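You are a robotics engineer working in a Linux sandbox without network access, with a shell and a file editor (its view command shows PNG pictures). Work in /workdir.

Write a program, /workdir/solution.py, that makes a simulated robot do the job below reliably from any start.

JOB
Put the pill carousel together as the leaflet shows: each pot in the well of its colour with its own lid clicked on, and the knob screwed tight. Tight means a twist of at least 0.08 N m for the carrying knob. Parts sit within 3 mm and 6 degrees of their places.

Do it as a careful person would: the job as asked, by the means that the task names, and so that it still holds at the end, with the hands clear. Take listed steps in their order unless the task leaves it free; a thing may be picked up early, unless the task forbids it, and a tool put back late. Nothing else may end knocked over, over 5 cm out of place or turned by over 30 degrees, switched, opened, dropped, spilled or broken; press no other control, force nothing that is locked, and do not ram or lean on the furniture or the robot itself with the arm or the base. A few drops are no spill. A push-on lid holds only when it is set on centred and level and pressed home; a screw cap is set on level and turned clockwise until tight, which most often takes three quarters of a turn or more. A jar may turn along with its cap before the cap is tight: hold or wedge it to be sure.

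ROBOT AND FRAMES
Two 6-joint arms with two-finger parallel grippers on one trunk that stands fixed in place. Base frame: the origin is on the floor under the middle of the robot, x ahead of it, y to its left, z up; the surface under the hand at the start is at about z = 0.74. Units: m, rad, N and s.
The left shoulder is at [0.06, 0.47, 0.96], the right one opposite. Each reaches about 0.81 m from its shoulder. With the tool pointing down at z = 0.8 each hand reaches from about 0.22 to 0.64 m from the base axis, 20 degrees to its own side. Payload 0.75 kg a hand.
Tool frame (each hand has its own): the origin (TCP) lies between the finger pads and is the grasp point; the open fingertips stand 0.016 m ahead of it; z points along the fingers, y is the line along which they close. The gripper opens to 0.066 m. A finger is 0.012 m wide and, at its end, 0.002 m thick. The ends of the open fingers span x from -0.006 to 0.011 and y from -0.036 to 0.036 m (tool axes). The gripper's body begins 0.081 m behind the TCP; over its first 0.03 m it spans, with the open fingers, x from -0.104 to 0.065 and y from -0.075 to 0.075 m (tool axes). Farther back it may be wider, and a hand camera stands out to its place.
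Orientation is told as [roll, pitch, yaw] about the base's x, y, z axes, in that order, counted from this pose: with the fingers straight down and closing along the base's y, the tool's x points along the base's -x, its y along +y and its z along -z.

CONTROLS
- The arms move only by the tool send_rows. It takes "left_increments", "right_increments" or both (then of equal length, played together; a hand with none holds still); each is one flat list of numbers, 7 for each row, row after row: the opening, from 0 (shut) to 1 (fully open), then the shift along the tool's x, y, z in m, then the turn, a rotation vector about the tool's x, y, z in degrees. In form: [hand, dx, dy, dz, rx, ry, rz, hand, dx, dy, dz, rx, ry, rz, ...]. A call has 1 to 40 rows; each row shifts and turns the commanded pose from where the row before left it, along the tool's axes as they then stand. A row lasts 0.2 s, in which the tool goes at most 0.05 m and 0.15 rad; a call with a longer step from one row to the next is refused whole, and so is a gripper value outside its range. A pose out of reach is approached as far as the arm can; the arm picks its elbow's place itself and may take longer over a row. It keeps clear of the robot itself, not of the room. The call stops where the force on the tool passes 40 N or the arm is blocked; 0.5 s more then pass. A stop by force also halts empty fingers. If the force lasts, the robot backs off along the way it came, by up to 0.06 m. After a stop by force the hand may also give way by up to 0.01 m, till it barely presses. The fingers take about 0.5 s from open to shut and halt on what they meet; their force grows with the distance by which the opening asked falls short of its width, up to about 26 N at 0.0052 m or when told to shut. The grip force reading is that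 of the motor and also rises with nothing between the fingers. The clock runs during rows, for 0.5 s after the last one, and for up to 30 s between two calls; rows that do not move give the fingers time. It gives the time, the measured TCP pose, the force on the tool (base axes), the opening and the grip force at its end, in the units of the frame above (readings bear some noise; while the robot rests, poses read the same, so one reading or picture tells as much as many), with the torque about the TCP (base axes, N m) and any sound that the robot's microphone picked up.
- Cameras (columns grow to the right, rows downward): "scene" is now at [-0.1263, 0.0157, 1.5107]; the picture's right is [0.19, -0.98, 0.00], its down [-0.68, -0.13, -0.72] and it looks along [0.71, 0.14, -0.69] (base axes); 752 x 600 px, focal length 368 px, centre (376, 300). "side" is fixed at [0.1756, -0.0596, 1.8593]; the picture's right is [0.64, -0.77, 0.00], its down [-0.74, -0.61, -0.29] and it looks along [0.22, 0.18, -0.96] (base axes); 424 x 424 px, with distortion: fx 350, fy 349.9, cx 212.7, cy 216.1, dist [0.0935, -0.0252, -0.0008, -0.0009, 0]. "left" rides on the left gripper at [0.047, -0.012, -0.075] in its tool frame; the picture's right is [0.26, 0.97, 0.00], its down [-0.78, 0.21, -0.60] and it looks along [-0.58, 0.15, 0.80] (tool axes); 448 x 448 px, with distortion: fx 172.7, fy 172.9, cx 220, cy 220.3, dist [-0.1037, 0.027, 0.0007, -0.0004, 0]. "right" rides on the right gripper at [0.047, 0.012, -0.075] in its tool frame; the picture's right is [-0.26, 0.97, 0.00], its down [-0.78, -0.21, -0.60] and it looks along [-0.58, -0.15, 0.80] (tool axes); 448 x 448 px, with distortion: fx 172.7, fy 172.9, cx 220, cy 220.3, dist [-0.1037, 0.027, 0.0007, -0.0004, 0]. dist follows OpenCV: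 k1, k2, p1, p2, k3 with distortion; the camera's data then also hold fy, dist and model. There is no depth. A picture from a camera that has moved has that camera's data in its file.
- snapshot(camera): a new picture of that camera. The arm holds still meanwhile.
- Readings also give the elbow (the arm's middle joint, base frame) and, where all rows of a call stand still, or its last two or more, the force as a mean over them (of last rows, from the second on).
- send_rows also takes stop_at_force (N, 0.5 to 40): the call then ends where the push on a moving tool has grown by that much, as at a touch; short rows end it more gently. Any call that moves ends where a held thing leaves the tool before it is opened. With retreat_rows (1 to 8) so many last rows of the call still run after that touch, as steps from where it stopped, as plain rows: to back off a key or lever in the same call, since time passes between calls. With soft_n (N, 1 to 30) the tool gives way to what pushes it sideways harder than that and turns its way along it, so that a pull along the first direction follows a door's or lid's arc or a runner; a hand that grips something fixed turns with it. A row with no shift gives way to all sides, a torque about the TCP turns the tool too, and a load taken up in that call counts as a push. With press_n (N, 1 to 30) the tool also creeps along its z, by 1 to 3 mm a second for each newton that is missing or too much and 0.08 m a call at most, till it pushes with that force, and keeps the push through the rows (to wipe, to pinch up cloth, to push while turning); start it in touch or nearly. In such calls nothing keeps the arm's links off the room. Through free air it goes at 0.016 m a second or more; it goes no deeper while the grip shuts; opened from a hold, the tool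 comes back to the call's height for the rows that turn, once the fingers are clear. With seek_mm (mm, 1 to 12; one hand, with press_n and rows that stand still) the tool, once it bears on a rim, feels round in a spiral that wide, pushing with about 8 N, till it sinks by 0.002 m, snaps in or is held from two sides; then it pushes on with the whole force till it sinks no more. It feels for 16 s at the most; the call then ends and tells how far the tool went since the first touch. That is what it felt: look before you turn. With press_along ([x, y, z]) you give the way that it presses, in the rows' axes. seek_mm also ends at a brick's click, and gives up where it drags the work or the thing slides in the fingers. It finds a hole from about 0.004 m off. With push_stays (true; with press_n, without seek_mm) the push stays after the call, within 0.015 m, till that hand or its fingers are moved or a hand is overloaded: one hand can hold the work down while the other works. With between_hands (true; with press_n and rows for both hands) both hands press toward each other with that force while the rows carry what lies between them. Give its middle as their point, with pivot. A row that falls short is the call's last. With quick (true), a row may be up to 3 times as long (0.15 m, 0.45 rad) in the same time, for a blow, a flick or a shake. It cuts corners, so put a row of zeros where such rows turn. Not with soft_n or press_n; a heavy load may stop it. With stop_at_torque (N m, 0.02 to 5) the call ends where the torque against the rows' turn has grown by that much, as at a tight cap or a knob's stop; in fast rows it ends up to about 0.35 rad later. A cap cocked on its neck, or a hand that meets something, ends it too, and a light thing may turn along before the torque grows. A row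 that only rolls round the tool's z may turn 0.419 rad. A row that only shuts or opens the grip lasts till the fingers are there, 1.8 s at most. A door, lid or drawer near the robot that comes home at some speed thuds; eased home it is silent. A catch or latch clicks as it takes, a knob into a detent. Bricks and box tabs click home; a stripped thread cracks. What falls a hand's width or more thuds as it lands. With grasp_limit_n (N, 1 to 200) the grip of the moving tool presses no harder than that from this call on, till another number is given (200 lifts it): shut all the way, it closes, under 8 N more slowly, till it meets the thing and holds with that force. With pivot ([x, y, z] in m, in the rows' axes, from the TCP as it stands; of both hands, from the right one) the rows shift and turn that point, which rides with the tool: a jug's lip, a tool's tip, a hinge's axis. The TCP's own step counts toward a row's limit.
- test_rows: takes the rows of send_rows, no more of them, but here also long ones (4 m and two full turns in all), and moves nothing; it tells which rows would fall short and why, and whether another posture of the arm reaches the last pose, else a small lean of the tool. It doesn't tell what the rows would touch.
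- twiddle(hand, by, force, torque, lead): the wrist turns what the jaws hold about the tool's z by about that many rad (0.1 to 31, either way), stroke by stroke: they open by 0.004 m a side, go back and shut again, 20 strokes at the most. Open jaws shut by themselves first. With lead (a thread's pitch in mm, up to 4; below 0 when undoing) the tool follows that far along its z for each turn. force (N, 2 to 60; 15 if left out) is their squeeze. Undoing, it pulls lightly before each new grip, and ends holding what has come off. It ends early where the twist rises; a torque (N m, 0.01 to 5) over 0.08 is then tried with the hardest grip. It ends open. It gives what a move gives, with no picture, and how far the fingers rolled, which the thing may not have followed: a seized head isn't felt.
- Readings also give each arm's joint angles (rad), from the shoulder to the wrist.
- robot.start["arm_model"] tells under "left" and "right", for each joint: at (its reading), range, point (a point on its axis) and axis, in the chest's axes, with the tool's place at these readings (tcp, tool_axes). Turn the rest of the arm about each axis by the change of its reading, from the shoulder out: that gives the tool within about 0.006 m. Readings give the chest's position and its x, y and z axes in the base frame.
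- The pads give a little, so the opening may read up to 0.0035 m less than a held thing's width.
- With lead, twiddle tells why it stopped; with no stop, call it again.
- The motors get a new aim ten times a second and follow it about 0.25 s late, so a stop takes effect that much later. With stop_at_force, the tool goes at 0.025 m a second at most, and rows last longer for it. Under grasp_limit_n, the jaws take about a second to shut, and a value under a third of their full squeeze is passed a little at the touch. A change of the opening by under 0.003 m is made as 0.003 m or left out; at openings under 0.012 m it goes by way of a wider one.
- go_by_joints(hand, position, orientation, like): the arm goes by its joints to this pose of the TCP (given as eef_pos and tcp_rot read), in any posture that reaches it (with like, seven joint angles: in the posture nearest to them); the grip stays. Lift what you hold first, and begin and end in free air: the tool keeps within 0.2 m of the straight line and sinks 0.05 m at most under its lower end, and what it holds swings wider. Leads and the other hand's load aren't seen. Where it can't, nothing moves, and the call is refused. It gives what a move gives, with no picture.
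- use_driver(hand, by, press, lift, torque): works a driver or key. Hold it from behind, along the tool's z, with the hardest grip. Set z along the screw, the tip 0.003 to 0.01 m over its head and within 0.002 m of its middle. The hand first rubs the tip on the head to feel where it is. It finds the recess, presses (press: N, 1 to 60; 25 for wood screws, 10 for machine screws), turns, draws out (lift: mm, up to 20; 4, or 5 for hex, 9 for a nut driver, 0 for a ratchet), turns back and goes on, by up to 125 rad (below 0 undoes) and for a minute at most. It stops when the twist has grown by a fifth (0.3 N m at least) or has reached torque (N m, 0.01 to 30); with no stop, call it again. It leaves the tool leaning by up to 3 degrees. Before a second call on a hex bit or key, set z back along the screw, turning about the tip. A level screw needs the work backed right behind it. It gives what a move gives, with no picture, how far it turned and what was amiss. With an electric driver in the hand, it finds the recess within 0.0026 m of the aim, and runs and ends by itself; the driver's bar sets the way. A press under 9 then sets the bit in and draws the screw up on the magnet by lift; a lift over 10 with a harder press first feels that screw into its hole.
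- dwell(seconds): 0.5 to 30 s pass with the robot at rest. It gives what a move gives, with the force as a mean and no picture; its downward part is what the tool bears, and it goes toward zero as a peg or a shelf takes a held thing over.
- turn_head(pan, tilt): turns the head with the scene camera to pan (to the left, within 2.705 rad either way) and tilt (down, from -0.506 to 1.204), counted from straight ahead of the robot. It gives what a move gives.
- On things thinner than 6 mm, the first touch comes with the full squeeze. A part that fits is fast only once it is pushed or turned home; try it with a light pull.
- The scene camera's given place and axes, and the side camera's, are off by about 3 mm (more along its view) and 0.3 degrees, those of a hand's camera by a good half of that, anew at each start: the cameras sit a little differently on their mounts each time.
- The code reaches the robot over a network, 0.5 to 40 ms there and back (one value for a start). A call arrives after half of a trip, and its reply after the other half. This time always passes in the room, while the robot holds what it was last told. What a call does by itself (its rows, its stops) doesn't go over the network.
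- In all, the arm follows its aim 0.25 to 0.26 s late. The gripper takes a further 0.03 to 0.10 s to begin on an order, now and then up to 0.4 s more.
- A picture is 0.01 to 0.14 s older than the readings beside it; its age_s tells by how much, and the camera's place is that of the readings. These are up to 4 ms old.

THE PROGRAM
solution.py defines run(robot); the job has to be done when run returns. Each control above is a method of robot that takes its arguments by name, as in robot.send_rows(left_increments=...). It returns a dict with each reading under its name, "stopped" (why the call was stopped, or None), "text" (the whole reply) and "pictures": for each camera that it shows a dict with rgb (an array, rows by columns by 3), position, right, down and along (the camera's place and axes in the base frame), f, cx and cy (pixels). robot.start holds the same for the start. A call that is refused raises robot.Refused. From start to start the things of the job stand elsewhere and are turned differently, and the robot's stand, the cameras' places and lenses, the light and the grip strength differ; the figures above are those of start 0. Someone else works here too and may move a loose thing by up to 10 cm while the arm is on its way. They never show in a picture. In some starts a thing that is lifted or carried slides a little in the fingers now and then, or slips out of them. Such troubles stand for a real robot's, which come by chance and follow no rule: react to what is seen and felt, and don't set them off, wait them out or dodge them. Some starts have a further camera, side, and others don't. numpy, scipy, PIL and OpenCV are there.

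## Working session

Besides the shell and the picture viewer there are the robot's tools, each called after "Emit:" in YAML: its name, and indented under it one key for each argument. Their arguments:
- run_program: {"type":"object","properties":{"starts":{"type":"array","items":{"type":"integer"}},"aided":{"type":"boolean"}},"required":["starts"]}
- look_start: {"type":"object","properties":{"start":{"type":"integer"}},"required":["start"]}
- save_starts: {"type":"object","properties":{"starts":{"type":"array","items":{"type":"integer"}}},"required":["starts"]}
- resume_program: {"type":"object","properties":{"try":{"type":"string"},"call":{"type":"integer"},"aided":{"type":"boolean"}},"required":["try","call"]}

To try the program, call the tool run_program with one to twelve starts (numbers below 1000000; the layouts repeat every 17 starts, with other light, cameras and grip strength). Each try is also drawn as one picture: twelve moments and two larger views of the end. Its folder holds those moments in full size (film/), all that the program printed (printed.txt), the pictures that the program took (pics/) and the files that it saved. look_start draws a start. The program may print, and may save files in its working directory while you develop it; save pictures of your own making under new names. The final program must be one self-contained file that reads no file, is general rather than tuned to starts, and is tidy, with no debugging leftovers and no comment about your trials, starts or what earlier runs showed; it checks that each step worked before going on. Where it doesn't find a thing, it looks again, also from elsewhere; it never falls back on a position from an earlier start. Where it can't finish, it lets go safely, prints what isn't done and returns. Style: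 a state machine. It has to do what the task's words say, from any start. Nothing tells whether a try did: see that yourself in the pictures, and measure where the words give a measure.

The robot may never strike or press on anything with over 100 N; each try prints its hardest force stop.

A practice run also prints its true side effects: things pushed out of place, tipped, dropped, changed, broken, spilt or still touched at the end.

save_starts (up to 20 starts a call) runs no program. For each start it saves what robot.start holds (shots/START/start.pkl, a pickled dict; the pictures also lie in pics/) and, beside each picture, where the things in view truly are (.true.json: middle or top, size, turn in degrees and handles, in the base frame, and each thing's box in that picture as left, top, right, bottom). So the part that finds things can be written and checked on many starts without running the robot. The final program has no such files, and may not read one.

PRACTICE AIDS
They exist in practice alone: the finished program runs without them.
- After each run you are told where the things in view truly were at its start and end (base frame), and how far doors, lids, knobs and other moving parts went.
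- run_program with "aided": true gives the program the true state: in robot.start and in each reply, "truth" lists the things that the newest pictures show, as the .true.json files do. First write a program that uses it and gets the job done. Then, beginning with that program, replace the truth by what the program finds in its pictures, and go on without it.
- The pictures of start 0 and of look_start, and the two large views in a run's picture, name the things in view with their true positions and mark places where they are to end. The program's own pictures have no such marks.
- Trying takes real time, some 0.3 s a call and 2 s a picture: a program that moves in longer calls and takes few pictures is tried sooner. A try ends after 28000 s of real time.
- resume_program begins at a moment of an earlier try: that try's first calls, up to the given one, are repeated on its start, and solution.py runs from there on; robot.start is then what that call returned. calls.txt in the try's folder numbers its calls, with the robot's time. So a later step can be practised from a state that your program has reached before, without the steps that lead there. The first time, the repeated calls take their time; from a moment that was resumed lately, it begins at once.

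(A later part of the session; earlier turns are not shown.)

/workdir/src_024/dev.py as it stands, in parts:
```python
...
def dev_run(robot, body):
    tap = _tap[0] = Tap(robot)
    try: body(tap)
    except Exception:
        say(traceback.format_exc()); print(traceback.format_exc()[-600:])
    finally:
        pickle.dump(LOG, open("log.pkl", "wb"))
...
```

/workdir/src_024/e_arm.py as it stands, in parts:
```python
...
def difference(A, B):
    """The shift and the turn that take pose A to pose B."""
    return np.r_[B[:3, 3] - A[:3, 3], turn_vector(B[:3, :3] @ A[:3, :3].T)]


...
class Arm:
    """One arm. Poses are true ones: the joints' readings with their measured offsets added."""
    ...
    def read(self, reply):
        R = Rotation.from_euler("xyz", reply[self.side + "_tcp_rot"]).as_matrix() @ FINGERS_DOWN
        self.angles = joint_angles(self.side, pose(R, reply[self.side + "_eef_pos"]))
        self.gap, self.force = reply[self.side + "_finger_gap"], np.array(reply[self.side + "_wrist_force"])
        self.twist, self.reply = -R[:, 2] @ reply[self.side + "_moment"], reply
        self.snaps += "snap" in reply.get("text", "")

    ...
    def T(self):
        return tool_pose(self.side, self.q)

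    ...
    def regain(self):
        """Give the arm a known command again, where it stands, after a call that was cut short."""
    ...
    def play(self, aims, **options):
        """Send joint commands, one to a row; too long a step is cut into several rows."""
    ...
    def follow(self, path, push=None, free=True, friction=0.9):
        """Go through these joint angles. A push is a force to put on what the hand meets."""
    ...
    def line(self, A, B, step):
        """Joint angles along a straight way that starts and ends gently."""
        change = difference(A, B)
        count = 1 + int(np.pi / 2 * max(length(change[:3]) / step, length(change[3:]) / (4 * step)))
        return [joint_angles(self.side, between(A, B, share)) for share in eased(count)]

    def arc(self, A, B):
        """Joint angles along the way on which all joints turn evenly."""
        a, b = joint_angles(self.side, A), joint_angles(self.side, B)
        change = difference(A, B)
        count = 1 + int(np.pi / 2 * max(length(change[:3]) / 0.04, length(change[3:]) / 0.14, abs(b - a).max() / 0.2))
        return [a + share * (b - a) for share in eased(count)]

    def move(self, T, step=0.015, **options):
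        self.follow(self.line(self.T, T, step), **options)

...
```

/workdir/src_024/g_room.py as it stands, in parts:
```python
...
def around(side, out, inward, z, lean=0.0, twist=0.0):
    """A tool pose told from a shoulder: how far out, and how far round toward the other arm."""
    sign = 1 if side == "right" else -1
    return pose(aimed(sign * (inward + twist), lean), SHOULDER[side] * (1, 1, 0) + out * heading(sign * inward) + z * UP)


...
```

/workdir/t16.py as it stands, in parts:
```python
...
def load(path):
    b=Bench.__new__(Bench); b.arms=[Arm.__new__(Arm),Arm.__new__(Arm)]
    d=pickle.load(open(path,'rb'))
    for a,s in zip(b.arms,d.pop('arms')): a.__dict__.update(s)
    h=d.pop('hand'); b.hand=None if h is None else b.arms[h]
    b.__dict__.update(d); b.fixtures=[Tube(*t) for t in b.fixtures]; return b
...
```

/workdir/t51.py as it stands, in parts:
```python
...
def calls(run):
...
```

```bash
cd /workdir && ls runs/024_start340005 && sed -n 280,345p runs/024_start340005/calls.txt | cut -c1-260; cat runs/024_start340005/printed.txt | head -30
```

```text
calls.txt
film
film.png
pics
printed.txt
solution.py
280 493.2 s send_rows
281 494.5 s send_rows
282 494.6 s snapshot
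283 494.6 s snapshot
284 499.5 s send_rows
285 499.5 s snapshot
286 501.4 s send_rows
287 502.3 s send_rows
288 503.2 s send_rows
289 504.1 s send_rows
290 505.1 s send_rows
291 506.8 s send_rows
292 513.3 s send_rows
293 514.0 s go_by_joints
294 515.5 s send_rows
295 516.2 s go_by_joints
296 517.6 s send_rows
297 519.1 s send_rows
298 519.2 s snapshot
299 526.9 s send_rows
300 531.8 s send_rows
301 531.8 s snapshot
302 533.3 s send_rows
303 534.2 s send_rows
304 535.1 s send_rows
305 536.0 s send_rows
306 537.3 s send_rows
307 538.2 s send_rows
308 539.1 s send_rows
309 540.0 s send_rows
310 541.0 s send_rows
311 542.3 s send_rows
312 545.4 s send_rows
313 546.5 s send_rows
314 548.0 s send_rows
315 548.0 s snapshot
316 553.6 s send_rows
317 559.1 s send_rows
318 559.1 s snapshot
319 560.9 s send_rows
320 561.8 s send_rows
321 562.7 s send_rows
322 564.0 s send_rows
323 565.4 s send_rows
324 565.4 s snapshot
325 565.5 s snapshot
326 568.7 s send_rows
327 568.7 s snapshot
328 570.4 s send_rows
329 571.3 s send_rows
330 572.2 s send_rows
331 573.9 s send_rows
332 575.4 s send_rows
333 576.2 s go_by_joints
334 579.2 s send_rows
335 580.9 s send_rows
336 582.4 s send_rows
337 582.4 s snapshot
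338 587.0 s send_rows
339 587.0 s snapshot
340 588.7 s send_rows
341 589.6 s send_rows
342 590.6 s send_rows
343 591.5 s send_rows
344 592.8 s send_rows
345 594.1 s send_rows
Setback: the dish did not get to its place
Setback: the dish did not get to its place
Setback: the dish did not get to its place
Setback: the dish did not get to its place
Setback: the dish did not get to its place
Setback: the short column did not get to its place
Setback: the short column did not get to its place
Setback: the short column did not get to its place
Setback: the short column did not get to its place
Setback: the short column did not get to its place
Setback: the short column did not get to its place
Setback: the short column did not get to its place
Setback: the short column did not get to its place
Setback: the short column did not get to its place
Not done: short column, knob
```

```bash
cd /workdir && cat t52.py; cat src/dev.py; cat exp/full.py; cat build.sh
```

```text
# per run: string of settle counts (runs of 0.9 s calls), from calls.txt
import sys,glob,re
for d in sorted(sum([glob.glob(f'runs/{a}*') for a in sys.argv[1:]],[])):
    L=[l.split() for l in open(d+'/calls.txt') if re.match(r'\d+ [\d.]+ s',l)]
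    t=0;out='';n=0
    for l in L:
        dt=float(l[1])-t;t=float(l[1])
        if l[3]=='send_rows' and dt<1.02: n+=1
        else:
            if n: out+=str(min(n,9));n=0
            if l[3]=='snapshot' and not out.endswith('.'): out+='.'
    print(d[5:].ljust(17),out)
# ---- DEV ONLY
import pickle, time, traceback
np.set_printoptions(suppress=True, linewidth=220, precision=2)
LOG = []
_out = open("dev.txt", "w")
def say(*a):
    print("[%.1f]" % _now[0], *a, file=_out, flush=True)
_now = [0.0]; CAP = 1500; _t0 = time.time()
def note(tag, **k): LOG.append((tag, k))
class Tap:
    def __init__(s, robot):
        s._r = robot; s.start = robot.start; s.Refused = robot.Refused; s.truth = {}
        LOG.append(("start", dict(reply=robot.start))); s._take(robot.start)
    def _take(s, r):
        if "t" in r: _now[0] = r["t"]
        tr = r.get("truth") or []
        for t in (tr.get("things", []) if isinstance(tr, dict) else tr): s.truth[t["name"]] = t
    def __getattr__(s, name):
        f = getattr(s._r, name)
        def call(**k):
            if _now[0] > CAP or len(LOG) > 2500 or time.time() - _t0 > 4800: raise RuntimeError("dev cap")
            r = f(**k); LOG.append((name, dict(args=k, reply=r))); s._take(r)
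            extra = [l for l in r["text"].split("\n") if l and not l.startswith(("t:", "left_", "right_", "chest", "head pan", "left joints", "right joints"))]
            if name != "snapshot" and (extra or r.get("stopped")): say("   >>", name, r.get("stopped"), extra)
            return r
        return call
_tap = [None]
def truth_of(name):
    n = {"foot": "carousel foot", "ring": "glide ring", "turntable": "carousel turntable", "dish": "dose dish"}.get(name, name.replace(" pot", " pill pot").replace(" lid", " pot lid"))
    t = _tap[0].truth.get(n)
    return "T%s/%s/%s" % (t["centre"], t["tilt"], t["yaw"]) if t else ""
def dev_run(robot, body):
    tap = _tap[0] = Tap(robot)
    try: body(tap)
    except Exception:
        say(traceback.format_exc()); print(traceback.format_exc()[-600:])
    finally:
        pickle.dump(LOG, open("log.pkl", "wb"))
def dump_state(b, tag):
    import copy
    d = {k: v for k, v in b.__dict__.items() if k not in ("robot", "arms", "hand", "measured_by")}
    d["arms"] = [{k: v for k, v in a.__dict__.items() if k not in ("robot", "reply")} for a in b.arms]
    d["fixtures"] = [tuple(t) for t in d["fixtures"]]
    d["hand"] = b.arms.index(b.hand) if getattr(b, "hand", None) else None
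    n = len([1 for t, k in LOG if "args" in k]) + _base[0]
    pickle.dump(d, open(f"state_{n:04d}.pkl", "wb")); say("STATE", n, tag)
_base = [0]
def load_state(b, path):
    d = pickle.load(open(path, "rb")); _base[0] = int(path[-8:-4])
    for a, s in zip(b.arms, d.pop("arms")): a.__dict__.update(s)
    h = d.pop("hand"); b.hand = None if h is None else b.arms[h]
    b.__dict__.update(d); b.fixtures = [Tube(*t) for t in b.fixtures]
def resumed(robot, path):
    job = Job.__new__(Job); b = job.bench = Bench.__new__(Bench); b.robot = robot
    b.arms = [Arm.__new__(Arm), Arm.__new__(Arm)]
    load_state(b, path)
    for a in b.arms: a.robot = robot; a.reply = robot.start
    job.measured, job.setbacks, job.failed_fits, job.steps = True, 0, 0, 0; job.tidied_for = b.centre if len(b.fitted) > 1 else np.zeros(3); b.knob = None
    job.name = job.stance = job.site = job.turning = job.errand = None
    job.start = job.plan
    return job
def run(robot): dev_run(robot, lambda r: Job(r).run())
#!/bin/bash
# build.sh            -> final solution.py (dev lines stripped) ; build.sh exp/x.py -> dev build
cd /workdir
python3 - "$@" <<'PY'
import sys,glob,re
parts=[open(f).read().strip('\n') for f in sorted(glob.glob('src/[a-z]_*.py'))]
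if len(sys.argv)>1: parts+=[open('src/dev.py').read()]+[open(f).read() for f in sys.argv[1:]]
else: parts=['\n'.join(l for l in p.split('\n') if not re.match(r'\s*(say|note|dump_state)\(',l)) for p in parts]
open('solution.py','w').write('\n\n\n'.join(parts)+'\n')
PY
python3 -m py_compile solution.py && wc -l solution.py
```

```bash
cd /workdir && cat runs/0{15,17,18,19,2}*/dev.txt 2>/dev/null | grep ">>" | sed -e 's/^\[[0-9.]*\]//' -e 's/[0-9][0-9.]*/N/g' | sort | uniq -c | sort -rn | cut -c1-420 | head -40; ls runs/024_start340005/pics | sed -n 60,110p | tr '\n' ' '
```

```text
    476     >> send_rows None ['heard: snap']
    152     >> send_rows stopped in row N (left hand): the torque grew by the amount asked; the commanded pose is now the measured one ['stopped in row N (left hand): the torque grew by the amount asked; the commanded pose is now the measured one']
     81     >> send_rows None ['stops so far: N, the hardest at N N']
     12     >> send_rows stopped in row N (right hand): it sank and bears again, or is held from two sides; the commanded pose is now the measured one ['the right tool went since the first touch: [-N, -N, -N]', 'stopped in row N (right hand): it sank and bears again, or is held from two sides; the commanded pose is now the measured one']
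     11     >> send_rows stopped in row N (right hand): it sank and bears again, or is held from two sides; the commanded pose is now the measured one ['the right tool went since the first touch: [N, -N, -N]', 'stopped in row N (right hand): it sank and bears again, or is held from two sides; the commanded pose is now the measured one']
      8     >> send_rows stopped in row N (right hand): it sank and bears again, or is held from two sides; the commanded pose is now the measured one ['the right tool went since the first touch: [-N, N, -N]', 'stopped in row N (right hand): it sank and bears again, or is held from two sides; the commanded pose is now the measured one']
      8     >> send_rows stopped in row N (left hand): it sank and bears again, or is held from two sides; the commanded pose is now the measured one ['the left tool went since the first touch: [N, N, -N]', 'stopped in row N (left hand): it sank and bears again, or is held from two sides; the commanded pose is now the measured one']
      8     >> send_rows None ['the left tool went since the first touch: [N, N, N]']
      6     >> send_rows stopped in row N (right hand): the torque grew by the amount asked; the commanded pose is now the measured one ['stopped in row N (right hand): the torque grew by the amount asked; the commanded pose is now the measured one']
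      6     >> send_rows stopped in row N (right hand): it sank and bears again, or is held from two sides; the commanded pose is now the measured one ['the right tool went since the first touch: [N, N, -N]', 'stopped in row N (right hand): it sank and bears again, or is held from two sides; the commanded pose is now the measured one']
      6     >> send_rows stopped in row N (left hand): it sank and bears again, or is held from two sides; the commanded pose is now the measured one ['the left tool went since the first touch: [-N, N, -N]', 'stopped in row N (left hand): it sank and bears again, or is held from two sides; the commanded pose is now the measured one']
      5     >> send_rows None ['the left tool went since the first touch: [N, N, -N]']
      4     >> go_by_joints None ['stops so far: N, the hardest at N N']
      3     >> send_rows None ["right hand out of reach, approached as far as the arm can: row N (row N: the arm can't take that pose from this posture; short by N m and N rad)"]
      2     >> send_rows stopped in row N (right hand): it sank and bears again, or is held from two sides; the commanded pose is now the measured one ['the right tool went since the first touch: [N, N, -N]', 'heard: snap', 'stopped in row N (right hand): it sank and bears again, or is held from two sides; the commanded pose is now the measured one']
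      2     >> send_rows stopped in row N (right hand): it sank and bears again, or is held from two sides; the commanded pose is now the measured one ['the right tool went since the first touch: [N, -N, -N]', 'heard: snap', 'stopped in row N (right hand): it sank and bears again, or is held from two sides; the commanded pose is now the measured one']
      2     >> send_rows stopped in row N (left hand): the torque grew by the amount asked; the commanded pose is now the measured one ['stops so far: N, the hardest at N N', 'stopped in row N (left hand): the torque grew by the amount asked; the commanded pose is now the measured one']
      2     >> send_rows stopped in row N (left hand): the held thing left the tool; the commanded pose is now the measured one ['stopped in row N (left hand): the held thing left the tool; the commanded pose is now the measured one']
      2     >> send_rows None ['heard: thud']
      2     >> send_rows None ["right hand out of reach, approached as far as the arm can: row N (row N: the arm would meet the robot's body; short by N m and N rad)"]
      2     >> send_rows None ["left hand out of reach, approached as far as the arm can: row N (row N: the arm can't take that pose from this posture; short by N m and N rad)"]
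      1     >> turn_head None ['stops so far: N, the hardest at N N']
      1     >> send_rows stopped in row N (right hand): the held thing left the tool; the commanded pose is now the measured one ['stopped in row N (right hand): the held thing left the tool; the commanded pose is now the measured one']
      1     >> send_rows stopped in row N (right hand): it sank and bears again, or is held from two sides; the commanded pose is now the measured one ['the right tool went since the first touch: [-N, N, -N]', 'heard: snap', 'stopped in row N (right hand): it sank and bears again, or is held from two sides; the commanded pose is now the measured one']
      1     >> send_rows stopped in row N (right hand): it sank and bears again, or is held from two sides; the commanded pose is now the measured one ['right hand out of reach, approached as far as the arm can: row N (row N: joint N at its end (N is at the shoulder); short by N m and N rad)', 'the right tool went since the first touch: [-N, N, -N]', 'stopped in row N (right hand): it sank and bears again, or is held
      1     >> send_rows stopped in row N (left hand): the force on the tool passed its limit at N N (the readings are from after the stop); the commanded pose is now the measured one ['stops so far: N, the hardest at N N', 'stopped in row N (left hand): the force on the tool passed its limit at N N (the readings are from after the stop); the commanded pose is now the measured one']
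      1     >> send_rows stopped in row N (left hand): it sank and bears again, or is held from two sides; the commanded pose is now the measured one ['the left tool went since the first touch: [-N, N, -N]', 'stops so far: N, the hardest at N N', 'stopped in row N (left hand): it sank and bears again, or is held from two sides; the commanded pose is now the measured one']
      1     >> send_rows stopped in row N (left hand): it sank and bears again, or is held from two sides; the commanded pose is now the measured one ['the left tool went since the first touch: [-N, N, -N]', 'heard: snap', 'stopped in row N (left hand): it sank and bears again, or is held from two sides; the commanded pose is now the measured one']
      1     >> send_rows stopped in row N (left hand): it sank and bears again, or is held from two sides; the commanded pose is now the measured one ['the left tool went since the first touch: [-N, -N, -N]', 'stopped in row N (left hand): it sank and bears again, or is held from two sides; the commanded pose is now the measured one']
      1     >> send_rows None ['the right tool went since the first touch: [N, N, -N]']
      1     >> send_rows None ['the right tool went since the first touch: [N, -N, -N]']
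      1     >> send_rows None ['the right tool went since the first touch: [-N, N, -N]']
      1     >> send_rows None ['the right tool went since the first touch: [-N, -N, N]']
      1     >> send_rows None ['the right tool went since the first touch: [-N, -N, -N]']
      1     >> send_rows None ['the right tool went since the first touch: [-N, -N, -N]', 'heard: snap']
      1     >> send_rows None ['the left tool went since the first touch: [-N, N, -N]']
      1     >> send_rows None ['the left tool went since the first touch: [-N, -N, -N]']
      1     >> go_by_joints stopped (left hand): the held thing left the tool; the commanded pose is now the measured one ['stopped (left hand): the held thing left the tool; the commanded pose is now the measured one']
103_left.png 114_left.json 114_left.png 117_left.json 117_left.png 125_left.json 125_left.png 129_right.json 129_right.png 133_right.json 133_right.png 134_scene.json 134_scene.png 136_right.json 136_right.png 147_right.json 147_right.png 150_right.json 150_right.png 155_right.json 155_right.png 156_scene.json 156_scene.png 158_right.json 158_right.png 168_right.json 168_right.png 172_left.json 172_left.png 180_left.json 180_left.png 182_left.json 182_left.png 188_left.json 188_left.png 189_scene.json 189_scene.png 191_left.json 191_left.png 200_left.json 200_left.png 203_right.json 203_right.png 208_right.json 208_right.png 210_right.json 210_right.png 217_left.json 217_left.png 224_left.json 224_left.png 
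```

```bash
cd /workdir && python3 t52.py 024 | cut -c1-330
```

```text
024_start340000   .1.1.2.2.21.1.4.4.2.1.1.1.1.2.1.1.1.2.2.1.4.2.3.1.4.4.4.4.1.
024_start340001   .3.4.3.1.1.2.4.4.12.1.1.1.4.2.4.4.1.1.4.4.1.2.1.3.1.1.
024_start340002   .3.1.1.3.2.2.2.4.1.4.4.4.4.1.2.2.1.4.4.1.2.4.2.3.1.4.2.1.3.3.
024_start340003   .4.4.1.4.3.1.1.3.3.4.4.2.1.1.3.3.3.4.4.1.2.2.3.4.3.2.4.2.2.1.2.1.2.1.2.4.3.1.2.1.1.3.
024_start340004   .4.4.3.1.1.2.1.1.1.2.1.1.3.1.2.4.4.4.2.3.1.1.1.
024_start340005   .4.2.4.3.4.1.4.2.3.1.1.3.4.4.1.4.34.2.2.3.2.1.4.2.4.3.3.4.4.4.4.4.4.4.4.4.4.4.4.44.4.4.4.4.4.4.4.4.4.4.4.3.4.3.3.4.4.4.4.4.4.4.4.4.4.4.4.4.4.4.4.
024_start340006   .1.2.1.4.4.2.3.1.1.2.1.1.4.21.3.4.3.1.1.1.1.1.4.1.2.1.1.1.1.
024_start340007   .4.1.3.3.3.4.3.4.2.2.2.2.2.3.2.3.1.3.2.4.1.4.2.4.
024_start340008   .3.2.3.1.3.4.4.1.4.2.4.3.4.2.3.3.1.1.1.3.2.4.1.1.4.2.1.2.
024_start340009   .2.4.2.3.3.1.2.1.4.4.4.3.3.2.4.1.3.4.4.2.3.2.1.4.1.4.2.1.2.3.11.
024_start340010   .1.4.1.4.1.4.3.1.1.1.4.1.4.1.3.1.1.4.1.3.3.4.2.1.4.2.4.21.1.3.1.
024_start340011   .11.1.2.3.4.2.4.4.2.1.4.2.3.1.4.1.4.2.3.1.4.1.3.2.1.1.1.2.2.2.4.
```

```bash
cd /workdir && python3 - <<'E'
import glob,re,json
d='runs/024_start340005'
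pics={int(p.split('/')[-1][:3]):p.split('_')[-1][:-5] for p in glob.glob(d+'/pics/*.json')}
L=[l.split() for l in open(d+'/calls.txt') if re.match(r'\d+ [\d.]+ s',l)]
t=0;out=[]
for l in L:
    n=int(l[0]);dt=float(l[1])-t;t=float(l[1])
    if n<255: continue
    if l[3]=='snapshot': out.append(f'\n{n}[{pics.get(n,"?")}]')
    elif l[3]=='go_by_joints': out.append('G')
    else: out.append('%.1f'%dt)
print(' '.join(out))
E
```

```text
2.0 0.9 0.9 0.9 0.9 1.3 1.3 
262[left] 
263[?] 5.3 
265[?] 1.6 0.9 1.0 0.9 0.9 1.7 3.0 1.5 1.5 
275[?] 5.5 
277[scene] 1.8 0.9 1.3 1.3 
282[?] 
283[?] 4.9 
285[?] 1.9 0.9 0.9 0.9 1.0 1.7 6.5 G 1.5 G 1.4 1.5 
298[?] 7.7 4.9 
301[?] 1.5 0.9 0.9 0.9 1.3 0.9 0.9 0.9 1.0 1.3 3.1 1.1 1.5 
315[?] 5.6 5.5 
318[?] 1.8 0.9 0.9 1.3 1.4 
324[?] 
325[?] 3.2 
327[?] 1.7 0.9 0.9 1.7 1.5 G 3.0 1.7 1.5 
337[?] 4.6 
339[?] 1.7 0.9 1.0 0.9 1.3 1.3 
346[?] 
347[?] 3.5 
349[?] 1.7 0.9 0.9 1.5 1.5 G 3.2 1.5 1.5 
359[?] 5.6 
361[?] 1.8 0.9 1.3 1.3 
366[?] 
367[right] 3.3 
369[?] 1.7 1.5 2.1 G 1.5 G 3.2 1.7 1.5 
379[right] 3.4 
381[?] 1.8 1.3 1.3 
385[?] 
386[right] 2.7 
388[?] 1.9 0.9 0.9 0.9 0.9 1.7 1.5 G 3.2 2.1 1.5 
400[?] 3.6 
402[?] 1.7 1.0 0.9 1.1 1.3 1.3 
409[right] 
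410[?] 3.5 
412[?] 1.7 0.9 0.9 0.9 0.9 1.9 1.5 G 3.0 2.1 1.5 
424[?] 5.8 
426[scene] 1.7 1.3 1.4 
430[?] 
431[?] 4.1 
433[?] 1.7 0.9 0.9 0.9 1.5 1.5 G 1.1 1.5 
443[?] 6.8 3.9 
446[?] 2.2 0.9 1.0 0.9 1.3 1.3 
453[?] 
454[?] 4.3 
456[?] 1.4 0.9 0.9 0.9 0.9 1.7 1.5 
464[right] 1.3 0.9 0.9 0.9 0.9 2.0 2.7 1.3 2.3 
474[?] 4.0 
476[?] 1.4 0.9 0.9 0.9 0.9 1.4 1.3 1.3 
485[?] 
486[left] 4.8 
488[?] 1.3 1.0 0.9 0.9 0.9 1.9 1.5 
496[left] 1.4 0.9 0.9 0.9 0.9 2.0 1.5 
504[left] 1.5 0.9 0.9 0.9 0.9 
510[?] 1.5 
512[?] 1.4 0.9 0.9 0.9 0.9 1.9 1.5 
520[?] 1.6 0.9 0.9 0.9 0.9 1.9 1.5 
528[left] 1.4 0.9 0.9 0.9 0.9 1.9 1.5 
536[left] 1.5 1.0 0.9 0.9 0.9 1.9 1.5 
544[left] 1.4 0.9 0.9 0.9 0.9 
550[scene] 1.5 
552[left] 1.4 0.9 0.9 0.9 0.9 4.4 
559[?] 1.5 1.4 1.3 4.7 
564[?] 5.2 
566[?] 1.6 0.9 0.9 0.9 1.0 1.3 0.9 0.9 0.9 0.9 1.4 1.3 
579[?] 
580[?] 4.3 
582[?] 1.2 1.0 0.9 0.9 0.9 1.9 1.5 
590[scene] 1.3 0.9 0.9 0.9 0.9 2.0 1.5 
598[?] 1.3 0.9 0.9 0.9 0.9 1.9 1.6 
606[left] 1.5 0.9 0.9 0.9 0.9 1.9 1.6 
614[?] 1.3 0.9 1.0 0.9 0.9 1.9 1.5 
622[left] 1.3 0.9 0.9 0.9 0.9 
628[?] 1.5 
630[left] 1.3 0.9 0.9 0.9 0.9 2.0 1.5 
638[left] 1.3 0.9 0.9 0.9 0.9 
644[?] 1.5 
646[left] 1.3 0.9 1.0 0.9 0.9 1.9 1.5 
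654[left] 1.6 0.9 0.9 0.9 0.9 1.9 1.5 
662[left] 1.3 0.9 1.0 0.9 0.9 1.9 1.5 
670[?] 1.3 0.9 0.9 0.9 1.7 1.6 
677[?] 1.3 0.9 0.9 0.9 0.9 1.7 1.5 
685[scene] 1.4 0.9 0.9 0.9 1.7 1.7 1.3 1.7 
694[?] 4.6 
696[?] 1.8 0.9 0.9 0.9 1.3 1.4 
703[left] 
704[?] 4.5 
706[?] 1.5 0.9 0.9 0.9 0.9 1.9 1.5 
714[?] 1.3 0.9 1.0 0.9 0.9 1.9 1.6 
722[?] 1.3 0.9 0.9 0.9 0.9 
728[?] 1.5 
730[?] 1.3 0.9 1.0 0.9 0.9 1.9 1.5 
738[left] 1.3 0.9 0.9 0.9 0.9 
744[?] 1.5 
746[scene] 1.4 0.9 0.9 0.9 0.9 4.2 
753[?] 1.5 1.3 1.4 4.9 
758[?] 5.4 
760[?] 2.0 0.9 0.9 0.9 0.9 1.5 1.3 
768[?] 
769[?] 4.1 
771[?] 1.5 0.9 1.0 0.9 0.9 
777[?] 1.5 
779[?] 1.3 0.9 0.9 0.9 0.9 
785[?] 1.5 
787[?] 1.2 1.0 0.9 0.9 0.9 4.1 
794[?] 1.6 1.3 1.3 4.9 
799[?] 5.4 
801[?] 1.9 1.0 0.9 0.9 0.9 1.3 1.3 
809[?] 
810[left] 4.2 
812[?] 1.3 0.9 0.9 1.0 0.9 1.7 1.5 
820[?] 1.4 0.9 0.9 0.9 0.9 
826[?] 1.5 
828[?] 1.4 0.9 0.9 0.9 0.9 
834[?] 1.6 
836[left] 1.3 0.9 0.9 0.9 0.9 1.9 1.6 
844[?] 1.5 0.9 0.9 0.9 0.9 4.3 
851[left] 1.6 1.3 1.3 4.5
```

```bash
cd /workdir && cat > t56.py <<'E'
import glob,re,json,sys
d=sys.argv[1]; first=int(sys.argv[2])
pics=sorted(p for p in glob.glob(d+'/pics/*.json') if not p.split('/')[-1].startswith('000') and 'true' not in p)
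L=[l.split() for l in open(d+'/calls.txt') if re.match(r'\d+ [\d.]+ s',l)]
print(len(pics),sum(l[3]=='snapshot' for l in L))
t=0;out=[];k=0
for l in L:
    n=int(l[0]);dt=float(l[1])-t;t=float(l[1])
    if l[3]=='snapshot':
        p=pics[k];k+=1
        j=json.load(open(p))
        if n>=first: out.append(f'\n{n}[{p.split("/")[-1][:-5]} {[round(x,4) for x in j["position"]]}]')
    elif n<first: pass
    elif l[3]=='go_by_joints': out.append('G')
    else: out.append('%.1f'%dt)
print(' '.join(out))
E
python3 t56.py runs/024_start340005 200 | head -100
```

```text
186 186

200[233_scene [-0.1315, -0.0001, 1.5]] 3.3 
202[235_right [0.3606, -0.0092, 0.8972]] 1.6 1.8 1.7 1.6 
207[240_right [0.3611, -0.0091, 0.9034]] 7.5 5.7 
210[244_left [0.2832, 0.0498, 0.9044]] 1.5 1.3 1.3 7.1 2.3 1.5 
217[251_left [0.4812, 0.2308, 0.9034]] 7.5 
219[254_left [0.5817, 0.2261, 0.8682]] 2.0 0.9 1.3 1.3 
224[259_left [0.5822, 0.2263, 0.8483]] 
225[260_scene [-0.1315, -0.0001, 1.5]] 6.3 
227[262_left [0.2693, 0.1794, 0.8964]] 1.7 0.9 1.5 1.4 1.5 
233[268_left [0.2682, 0.1774, 0.9008]] 5.2 6.5 
236[272_right [0.4561, -0.0779, 0.8657]] 2.0 1.3 1.3 
240[276_right [0.4569, -0.0752, 0.8461]] 
241[277_scene [-0.1315, -0.0001, 1.5]] 3.9 
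243[279_right [0.2697, 0.077, 0.8902]] 1.7 1.1 0.9 0.9 0.9 1.5 2.0 1.5 
252[288_right [0.2689, 0.0761, 0.8956]] 5.5 
254[290_right [0.6025, -0.2573, 0.8581]] 2.0 0.9 0.9 0.9 0.9 1.3 1.3 
262[299_right [0.6044, -0.257, 0.8398]] 
263[300_scene [-0.1315, -0.0001, 1.5]] 5.3 
265[302_right [0.3499, -0.0183, 0.882]] 1.6 0.9 1.0 0.9 0.9 1.7 3.0 1.5 1.5 
275[312_right [0.2656, 0.07, 0.8962]] 5.5 
277[314_right [0.4368, -0.3626, 0.8531]] 1.8 0.9 1.3 1.3 
282[320_right [0.4387, -0.3604, 0.8382]] 
283[321_scene [-0.1315, -0.0001, 1.5]] 4.9 
285[323_right [0.3645, -0.0074, 0.9143]] 1.9 0.9 0.9 0.9 1.0 1.7 6.5 G 1.5 G 1.4 1.5 
298[336_right [0.3681, -0.0087, 0.9121]] 7.7 4.9 
301[340_left [0.2756, 0.1593, 0.9042]] 1.5 0.9 0.9 0.9 1.3 0.9 0.9 0.9 1.0 1.3 3.1 1.1 1.5 
315[354_left [0.3674, 0.2472, 0.911]] 5.6 5.5 
318[358_right [0.3828, -0.1783, 0.8443]] 1.8 0.9 0.9 1.3 1.4 
324[364_right [0.386, -0.1791, 0.8287]] 
325[365_scene [-0.1315, -0.0001, 1.5]] 3.2 
327[367_right [0.3567, -0.0121, 0.9042]] 1.7 0.9 0.9 1.7 1.5 G 3.0 1.7 1.5 
337[377_right [0.2722, 0.0734, 0.9109]] 4.6 
339[379_right [0.5198, -0.1022, 0.8367]] 1.7 0.9 1.0 0.9 1.3 1.3 
346[386_right [0.5164, -0.1043, 0.819]] 
347[387_scene [-0.1315, -0.0001, 1.5]] 3.5 
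349[389_right [0.357, -0.0199, 0.8965]] 1.7 0.9 0.9 1.5 1.5 G 3.2 1.5 1.5 
359[399_right [0.267, 0.069, 0.9012]] 5.6 
361[401_right [0.3174, -0.2291, 0.8394]] 1.8 0.9 1.3 1.3 
366[406_right [0.3199, -0.2271, 0.8223]] 
367[407_scene [-0.1315, -0.0001, 1.5]] 3.3 
369[409_right [0.365, -0.0219, 0.8947]] 1.7 1.5 2.1 G 1.5 G 3.2 1.7 1.5 
379[419_right [0.2675, 0.0684, 0.8984]] 3.4 
381[421_right [0.3834, -0.1049, 0.8464]] 1.8 1.3 1.3 
385[425_right [0.3859, -0.1031, 0.8308]] 
386[426_scene [-0.1315, -0.0001, 1.5]] 2.7 
388[428_right [0.3572, -0.0145, 0.9059]] 1.9 0.9 0.9 0.9 0.9 1.7 1.5 G 3.2 2.1 1.5 
400[440_right [0.2707, 0.0724, 0.9094]] 3.6 
402[442_right [0.2693, -0.1141, 0.8454]] 1.7 1.0 0.9 1.1 1.3 1.3 
409[449_right [0.2702, -0.1147, 0.829]] 
410[450_scene [-0.1315, -0.0001, 1.5]] 3.5 
412[452_right [0.3599, -0.0167, 0.9015]] 1.7 0.9 0.9 0.9 0.9 1.9 1.5 G 3.0 2.1 1.5 
424[464_right [0.2709, 0.0741, 0.9093]] 5.8 
426[466_right [0.3469, -0.3214, 0.8386]] 1.7 1.3 1.4 
430[470_right [0.3502, -0.3174, 0.8249]] 
431[471_scene [-0.1315, -0.0001, 1.5]] 4.1 
433[473_right [0.3558, -0.0189, 0.8965]] 1.7 0.9 0.9 0.9 1.5 1.5 G 1.1 1.5 
443[483_right [0.3535, -0.0207, 0.8981]] 6.8 3.9 
446[486_left [0.3725, 0.3347, 0.8972]] 2.2 0.9 1.0 0.9 1.3 1.3 
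453[493_left [0.3721, 0.3384, 0.8705]] 
454[494_scene [-0.1315, -0.0001, 1.5]] 4.3 
456[496_left [0.359, 0.1483, 0.996]] 1.4 0.9 0.9 0.9 0.9 1.7 1.5 
464[504_left [0.356, 0.1452, 0.9926]] 1.3 0.9 0.9 0.9 0.9 2.0 2.7 1.3 2.3 
474[514_left [0.3578, 0.1429, 0.9955]] 4.0 
476[516_left [0.2979, 0.3772, 0.8703]] 1.4 0.9 0.9 0.9 0.9 1.4 1.3 1.3 
485[525_left [0.2997, 0.3772, 0.8514]] 
486[526_scene [-0.1315, -0.0001, 1.5]] 4.8 
488[528_left [0.3564, 0.1448, 0.9735]] 1.3 1.0 0.9 0.9 0.9 1.9 1.5 
496[536_left [0.3614, 0.1469, 0.9743]] 1.4 0.9 0.9 0.9 0.9 2.0 1.5 
504[544_left [0.3579, 0.1477, 0.9763]] 1.5 0.9 0.9 0.9 0.9 
510[550_scene [-0.1315, -0.0001, 1.5]] 1.5 
512[552_left [0.3552, 0.1455, 0.9735]] 1.4 0.9 0.9 0.9 0.9 1.9 1.5 
520[560_left [0.3588, 0.1464, 0.9769]] 1.6 0.9 0.9 0.9 0.9 1.9 1.5 
528[568_left [0.3572, 0.1458, 0.9758]] 1.4 0.9 0.9 0.9 0.9 1.9 1.5 
536[576_left [0.3541, 0.1428, 0.9766]] 1.5 1.0 0.9 0.9 0.9 1.9 1.5 
544[584_left [0.358, 0.1464, 0.9739]] 1.4 0.9 0.9 0.9 0.9 
550[590_scene [-0.1315, -0.0001, 1.5]] 1.5 
552[592_left [0.3586, 0.1472, 0.9738]] 1.4 0.9 0.9 0.9 0.9 4.4 
559[599_left [0.4568, 0.2787, 0.8532]] 1.5 1.4 1.3 4.7 
564[604_scene [-0.1315, -0.0001, 1.5]] 5.2 
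566[606_left [0.4531, 0.2778, 0.8666]] 1.6 0.9 0.9 0.9 1.0 1.3 0.9 0.9 0.9 0.9 1.4 1.3 
579[619_left [0.4569, 0.2793, 0.8463]] 
580[620_scene [-0.1315, -0.0001, 1.5]] 4.3 
582[622_left [0.3557, 0.149, 0.9706]] 1.2 1.0 0.9 0.9 0.9 1.9 1.5 
590[630_left [0.3554, 0.1507, 0.9712]] 1.3 0.9 0.9 0.9 0.9 2.0 1.5 
598[638_left [0.3538, 0.1508, 0.9719]] 1.3 0.9 0.9 0.9 0.9 1.9 1.6 
606[646_left [0.3522, 0.1475, 0.9728]] 1.5 0.9 0.9 0.9 0.9 1.9 1.6 
614[654_left [0.3547, 0.151, 0.9725]] 1.3 0.9 1.0 0.9 0.9 1.9 1.5 
622[662_left [0.3535, 0.1494, 0.9704]] 1.3 0.9 0.9 0.9 0.9 
628[669_scene [-0.1315, -0.0001, 1.5]] 1.5 
630[671_left [0.3524, 0.1501, 0.9695]] 1.3 0.9 0.9 0.9 0.9 2.0 1.5 
638[679_left [0.3531, 0.1501, 0.9718]] 1.3 0.9 0.9 0.9 0.9 
644[685_scene [-0.1315, -0.0001, 1.5]] 1.5 
646[687_left [0.3537, 0.1492, 0.9699]] 1.3 0.9 1.0 0.9 0.9 1.9 1.5 
654[695_left [0.3563, 0.1479, 0.9733]] 1.6 0.9 0.9 0.9 0.9 1.9 1.5 
662[703_left [0.3523, 0.1504, 0.9692]] 1.3 0.9 1.0 0.9 0.9 1.9 1.5 
670[711_left [0.3537, 0.149, 0.9698]] 1.3 0.9 0.9 0.9 1.7 1.6 
677[718_left [0.3533, 0.1499, 0.9712]] 1.3 0.9 0.9 0.9 0.9 1.7 1.5 
685[726_left [0.353, 0.1489, 0.9673]] 1.4 0.9 0.9 0.9 1.7 1.7 1.3 1.7 
```

```bash
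cd /workdir && cat > exp/sync.py <<'E'
def body(robot):
    L, R = Arm(robot, "left"), Arm(robot, "right")
    def show(tag, reply):
        L.read(reply); print(tag, "left z %.4f" % L.T[2, 3], np.round((L.aim - L.angles) * 1e3, 1), reply["stopped"])
    def stretch():
        L.regain()
        A = around("left", 0.5, 0.1, 0.95, 0.3); B = around("left", 0.56, 0.1, 1.0, 0.3)
        L.follow(L.arc(L.T, A) + L.line(A, B, 0.02)); show("stretched", robot.dwell(seconds=1))
    R.regain()
    stretch()
    R.regain(); show("after right go_by_joints", robot.dwell(seconds=1))
    L.play([L.aim] * 2); show("after left zero rows", L.reply)
    stretch()
    r = robot.send_rows(right_increments=[1, 0, 0, 0, 0, 0, 20] * 4 + [1, 0, 0, 0, 0, 0, -20] * 4, stop_at_torque=0.02); show("right torque stop", r)
    show("dwell", robot.dwell(seconds=1))
    L.play([L.aim] * 2); show("after left zero rows", L.reply)
    stretch()
    r = robot.send_rows(right_increments=[1, 0.02, 0, 0, 0, 0, 0, 1, -0.02, 0, 0, 0, 0, 0, 1, 0, 0, 0.02, 0, 0, 0, 1, 0, 0, -0.02, 0, 0, 0], stop_at_force=0.5); show("right force stop", r)
    show("dwell", robot.dwell(seconds=1))
    L.play([L.aim] * 2); show("after left zero rows", L.reply)
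    stretch()
    r = robot.send_rows(right_increments=[1, 0, 0, 0, 0, 0, 0] * 3, press_n=3); show("right press", r)
    show("dwell", robot.dwell(seconds=1))
    L.play([L.aim] * 2); show("after left zero rows", L.reply)
def run(robot): dev_run(robot, body)
E
grep -n "def around" -A8 src/*.py; ./build.sh exp/sync.py
```

```text
src/g_room.py:61:def around(side, out, inward, z, lean=0.0, twist=0.0):
src/g_room.py-62-    """A tool pose told from a shoulder: how far out, and how far round toward the other arm."""
src/g_room.py-63-    sign = 1 if side == "right" else -1
src/g_room.py-64-    return pose(aimed(sign * (inward + twist), lean), SHOULDER[side] * (1, 1, 0) + out * heading(sign * inward) + z * UP)
src/g_room.py-65-
src/g_room.py-66-
src/g_room.py-67-def raised(arm, T, z):
src/g_room.py-68-    """T lifted to the height z, and drawn in toward the shoulder if the arm needs that."""
src/g_room.py-69-    T = shifted(T, max(0, z - T[2, 3]) * UP)
1863 solution.py
```

Emit:
run_program:
  starts: [0]

```text
start 0: the program ran to its end; ended at 39 s after 25 calls; force stops 0; side effects: none; picture: runs/026_start0/film.png
truly, at the start (base frame, m): carousel foot middle [0.572, 0.169, 0.806], turned -93.0 degrees; glide ring middle [0.313, 0.178, 0.744], turned -175.0 degrees; carousel turntable middle [0.529, 0.464, 0.754], turned 25.0 degrees; red pill pot middle [0.611, 0.034, 0.757], turned -143.0 degrees; orange pill pot middle [0.636, -0.197, 0.757], turned 158.0 degrees; yellow pill pot middle [0.548, -0.336, 0.757], turned 40.0 degrees; green pill pot middle [0.467, -0.173, 0.757], turned 159.0 degrees; blue pill pot middle [0.55, -0.103, 0.757], turned -104.0 degrees; purple pill pot middle [0.504, -0.267, 0.757], turned 89.0 degrees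; pink pill pot middle [0.388, -0.155, 0.757], turned -149.0 degrees; long column middle [0.419, 0.118, 0.76], turned -154.0 degrees; dose dish middle [0.301, 0.355, 0.747], turned 174.0 degrees; short column middle [0.362, 0.442, 0.746], turned -116.0 degrees; red pot lid middle [0.296, -0.177, 0.746], turned -99.0 degrees; orange pot lid middle [0.431, 0.206, 0.746], turned 116.0 degrees; yellow pot lid middle [0.471, -0.072, 0.746], turned -162.0 degrees
truly, at the end (base frame, m): carousel foot middle [0.572, 0.169, 0.806], turned -93.0 degrees; glide ring middle [0.313, 0.178, 0.744], turned -175.0 degrees; carousel turntable middle [0.529, 0.464, 0.754], turned 25.0 degrees; red pill pot middle [0.611, 0.034, 0.757], turned -143.0 degrees; orange pill pot middle [0.636, -0.197, 0.757], turned 158.0 degrees; yellow pill pot middle [0.548, -0.336, 0.757], turned 40.0 degrees; green pill pot middle [0.467, -0.173, 0.757], turned 159.0 degrees; blue pill pot middle [0.55, -0.103, 0.757], turned -104.0 degrees; purple pill pot middle [0.504, -0.267, 0.757], turned 89.0 degrees; pink pill pot middle [0.388, -0.155, 0.757], turned -149.0 degrees; long column middle [0.419, 0.118, 0.76], turned -154.0 degrees; dose dish middle [0.301, 0.355, 0.747], turned 174.0 degrees; short column middle [0.362, 0.442, 0.746], turned -116.0 degrees; red pot lid middle [0.296, -0.177, 0.746], turned -99.0 degrees; orange pot lid middle [0.431, 0.206, 0.746], turned 116.0 degrees; yellow pot lid middle [0.471, -0.072, 0.746], turned -162.0 degrees
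stretched left z 1.0012 [ -4.7  -2.7 -22.3   4.    6.   -9.4] None
after right go_by_joints left z 1.0013 [ -4.7  -3.6 -20.6   4.    5.   -9.4] None
after left zero rows left z 1.0014 [ -4.8  -4.  -19.5   4.    4.4  -9.5] None
stretched left z 1.0011 [ -2.9  -6.4 -15.7   1.2   4.7  -3.7] None
right torque stop left z 1.0012 [ -3.   -7.2 -13.9   1.2   3.8  -3.7] None
dwell left z 1.0012 [ -3.5  -8.9 -11.2   1.4   2.7  -4.2] None
after left zero rows left z 1.0012 [ -3.5  -8.9 -11.2   1.4   2.7  -4.2] None
stretched left z 1.0000 [ -2.8  -9.6 -12.2  -1.6   0.4  -5.3] None
right force stop left z 1.0001 [ -2.7  -9.2 -12.9  -1.9   2.7  -4.2] stopped in row 1 (right hand): the force on the tool changed by as much as was asked; the commanded pose now lies on the row's line, as far along as the tool got
dwell left z 0.9999 [ -2.7  -8.8 -14.2  -1.9   3.7  -4.2] None
after left zero rows left z 0.9998 [ -2.7  -8.8 -14.6  -1.9   4.   -4.2] None
stretched left z 1.0002 [  0.3 -12.3  -7.9   0.2   2.9  -5.8] None
right press left z 1.0004 [  0.1 -12.3  -7.3   0.3   2.3  -6. ] None
dwell left z 1.0005 [  0.2 -11.9  -7.9  -0.1   3.4  -4.8] None
after left zero rows left z 1.0006 [  0.2 -12.3  -6.8  -0.    2.8  -4.9] None
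```

```bash
cd /workdir && cat > exp/sync.py <<'E'
def body(robot):
    L, R = Arm(robot, "left"), Arm(robot, "right")
    A = around("left", 0.45, 0.1, 0.93, 0.3); B = around("left", 0.5, 0.1, 1.0, 0.3)
    def loop(tag):
        L.follow(L.line(B, A, 0.02) + L.line(A, B, 0.02), free=False)
        L.read(robot.dwell(seconds=0.5)); print(tag, np.round(difference(B, L.T) * 1e3, 1), np.round((L.aim - L.angles) * 1e3, 1))
    R.regain(); L.regain()
    L.follow(L.arc(L.T, B), free=False)
    loop("first"); loop("second")
    R.regain(); loop("after right regain")
    for k in range(2):
        r = robot.send_rows(right_increments=[1, 0, 0, 0, 8, 0, 0] * 3 + [1, 0, 0, 0, -8, 0, 0] * 3 + [1, 0, 0, 0, 0, 8, 0] * 3 + [1, 0, 0, 0, 0, -8, 0] * 3, stop_at_torque=0.02)
        print(r["stopped"])
        loop("after torque stop")
    L.regain(); loop("after left regain")
def run(robot): dev_run(robot, body)
E
./build.sh exp/sync.py
```

```text
1854 solution.py
```

Emit:
run_program:
  starts: [0]

```text
start 0: the program ran to its end; ended at 36 s after 19 calls; force stops 0; side effects: none; picture: runs/027_start0/film.png
truly, at the start (base frame, m): carousel foot middle [0.572, 0.169, 0.806], turned -93.0 degrees; glide ring middle [0.313, 0.178, 0.744], turned -175.0 degrees; carousel turntable middle [0.529, 0.464, 0.754], turned 25.0 degrees; red pill pot middle [0.611, 0.034, 0.757], turned -143.0 degrees; orange pill pot middle [0.636, -0.197, 0.757], turned 158.0 degrees; yellow pill pot middle [0.548, -0.336, 0.757], turned 40.0 degrees; green pill pot middle [0.467, -0.173, 0.757], turned 159.0 degrees; blue pill pot middle [0.55, -0.103, 0.757], turned -104.0 degrees; purple pill pot middle [0.504, -0.267, 0.757], turned 89.0 degrees; pink pill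 pot middle [0.388, -0.155, 0.757], turned -149.0 degrees; long column middle [0.419, 0.118, 0.76], turned -154.0 degrees; dose dish middle [0.301, 0.355, 0.747], turned 174.0 degrees; short column middle [0.362, 0.442, 0.746], turned -116.0 degrees; red pot lid middle [0.296, -0.177, 0.746], turned -99.0 degrees; orange pot lid middle [0.431, 0.206, 0.746], turned 116.0 degrees; yellow pot lid middle [0.471, -0.072, 0.746], turned -162.0 degrees
truly, at the end (base frame, m): carousel foot middle [0.572, 0.169, 0.806], turned -93.0 degrees; glide ring middle [0.313, 0.178, 0.744], turned -175.0 degrees; carousel turntable middle [0.529, 0.464, 0.754], turned 25.0 degrees; red pill pot middle [0.611, 0.034, 0.757], turned -143.0 degrees; orange pill pot middle [0.636, -0.197, 0.757], turned 158.0 degrees; yellow pill pot middle [0.548, -0.336, 0.757], turned 40.0 degrees; green pill pot middle [0.467, -0.173, 0.757], turned 159.0 degrees; blue pill pot middle [0.55, -0.103, 0.757], turned -104.0 degrees; purple pill pot middle [0.504, -0.267, 0.757], turned 89.0 degrees; pink pill pot middle [0.388, -0.155, 0.757], turned -149.0 degrees; long column middle [0.419, 0.118, 0.76], turned -154.0 degrees; dose dish middle [0.301, 0.355, 0.747], turned 174.0 degrees; short column middle [0.362, 0.442, 0.746], turned -116.0 degrees; red pot lid middle [0.296, -0.177, 0.746], turned -99.0 degrees; orange pot lid middle [0.431, 0.206, 0.746], turned 116.0 degrees; yellow pot lid middle [0.471, -0.072, 0.746], turned -162.0 degrees
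first [ 0.1  0.9  0.  -0.  -0.   2. ] [  0.6  -6.8 -16.   -2.3   1.3   2.9]
second [ 0.2  0.   1.1 -0.2 -2.  -3. ] [ -2.9  -5.7 -14.3  -1.1   0.6  -1.1]
after right regain [-0.6 -0.7  2.4  0.1  1.  -1. ] [ -0.9  -4.5 -11.1  -2.4  -6.8  -2.1]
None
after torque stop [-0.4  1.4  1.8 -3.7  1.4  2.8] [ -2.   -4.7 -12.8   2.3  -4.9  -4.9]
None
after torque stop [-0.  -0.3  1.   2.3  3.8 -2.4] [-1.3 -8.9 -8.6  0.6 -7.9 -3.8]
after left regain [ 1.8  0.   1.4 -4.8  0.5 -4.5] [ -3.1 -12.4  -3.    5.2  -6.1  -8.9]
```

```bash
cd /workdir && cat > exp/sync.py <<'E'
def body(robot):
    L, R = Arm(robot, "left"), Arm(robot, "right")
    A = around("left", 0.45, 0.1, 0.93, 0.3); B = around("left", 0.5, 0.1, 1.0, 0.3)
    def loop(tag):
        L.follow(L.line(B, A, 0.02) + L.line(A, B, 0.02), free=False)
        L.read(robot.dwell(seconds=0.5)); print(tag, np.round(difference(B, L.T) * 1e3, 1), np.round((L.aim - L.angles) * 1e3, 1))
    R.regain(); L.regain()
    L.follow(L.arc(L.T, B), free=False)
    loop("first")
    C = around("right", 0.32, 0.35, 0.85, 0.0); D = around("right", 0.32, 0.35, 0.757, 0.0)
    R.follow(R.arc(R.T, C))
    for k in range(2):
        R.move(D, free=False)
        r = robot.send_rows(right_increments=[1, 0, 0, 0.0005, 1.5, 0, 0] * 12, stop_at_torque=0.05)
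        print(r["stopped"], r["right_wrist_force"])
        R.read(r); R.regain(); R.move(C)
        loop("after torque stop")
    L.regain(); loop("after left regain")
def run(robot): dev_run(robot, body)
E
./build.sh exp/sync.py
```

```text
1857 solution.py
```

Emit:
run_program:
  starts: [0]

```text
start 0: the program ran to its end; ended at 41 s after 21 calls; force stops 0; side effects: none; picture: runs/028_start0/film.png
truly, at the start (base frame, m): carousel foot middle [0.572, 0.169, 0.806], turned -93.0 degrees; glide ring middle [0.313, 0.178, 0.744], turned -175.0 degrees; carousel turntable middle [0.529, 0.464, 0.754], turned 25.0 degrees; red pill pot middle [0.611, 0.034, 0.757], turned -143.0 degrees; orange pill pot middle [0.636, -0.197, 0.757], turned 158.0 degrees; yellow pill pot middle [0.548, -0.336, 0.757], turned 40.0 degrees; green pill pot middle [0.467, -0.173, 0.757], turned 159.0 degrees; blue pill pot middle [0.55, -0.103, 0.757], turned -104.0 degrees; purple pill pot middle [0.504, -0.267, 0.757], turned 89.0 degrees; pink pill pot middle [0.388, -0.155, 0.757], turned -149.0 degrees; long column middle [0.419, 0.118, 0.76], turned -154.0 degrees; dose dish middle [0.301, 0.355, 0.747], turned 174.0 degrees; short column middle [0.362, 0.442, 0.746], turned -116.0 degrees; red pot lid middle [0.296, -0.177, 0.746], turned -99.0 degrees; orange pot lid middle [0.431, 0.206, 0.746], turned 116.0 degrees; yellow pot lid middle [0.471, -0.072, 0.746], turned -162.0 degrees
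truly, at the end (base frame, m): carousel foot middle [0.572, 0.169, 0.806], turned -93.0 degrees; glide ring middle [0.313, 0.178, 0.744], turned -175.0 degrees; carousel turntable middle [0.529, 0.464, 0.754], turned 25.0 degrees; red pill pot middle [0.611, 0.034, 0.757], turned -143.0 degrees; orange pill pot middle [0.636, -0.197, 0.757], turned 158.0 degrees; yellow pill pot middle [0.548, -0.336, 0.757], turned 40.0 degrees; green pill pot middle [0.467, -0.173, 0.757], turned 159.0 degrees; blue pill pot middle [0.55, -0.103, 0.757], turned -104.0 degrees; purple pill pot middle [0.504, -0.267, 0.757], turned 89.0 degrees; pink pill pot middle [0.388, -0.155, 0.757], turned -149.0 degrees; long column middle [0.419, 0.118, 0.76], turned -154.0 degrees; dose dish middle [0.301, 0.355, 0.747], turned 174.0 degrees; short column middle [0.362, 0.442, 0.746], turned -116.0 degrees; red pot lid middle [0.296, -0.177, 0.746], turned -99.0 degrees; orange pot lid middle [0.431, 0.206, 0.746], turned 116.0 degrees; yellow pot lid middle [0.471, -0.072, 0.746], turned -162.0 degrees
first [-0.2 -0.4  0.  -0.5 -5.   1. ] [ -1.4  -3.  -22.5   1.6   9.1  -0.5]
stopped in row 3 (right hand): the torque grew by the amount asked; the commanded pose is now the measured one [-1.8, -0.4, -0.1]
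after torque stop [-1.6  0.1  2.2  1.  -9.1 -7.4] [ -2.5   5.5 -28.5   2.8  10.6  -5.2]
stopped in row 2 (right hand): the torque grew by the amount asked; the commanded pose is now the measured one [1.7, 1.0, 0.8]
after torque stop [ -4.5   1.2   4.   -3.1 -11.7  -3.6] [ -5.5  18.4 -42.    6.5  14.2 -10.3]
after left regain [ 0.2 -1.3 -0.1 -0.  -0.  -1. ] [  0.3  -7.9 -14.6   1.7   1.1  -0.8]
```

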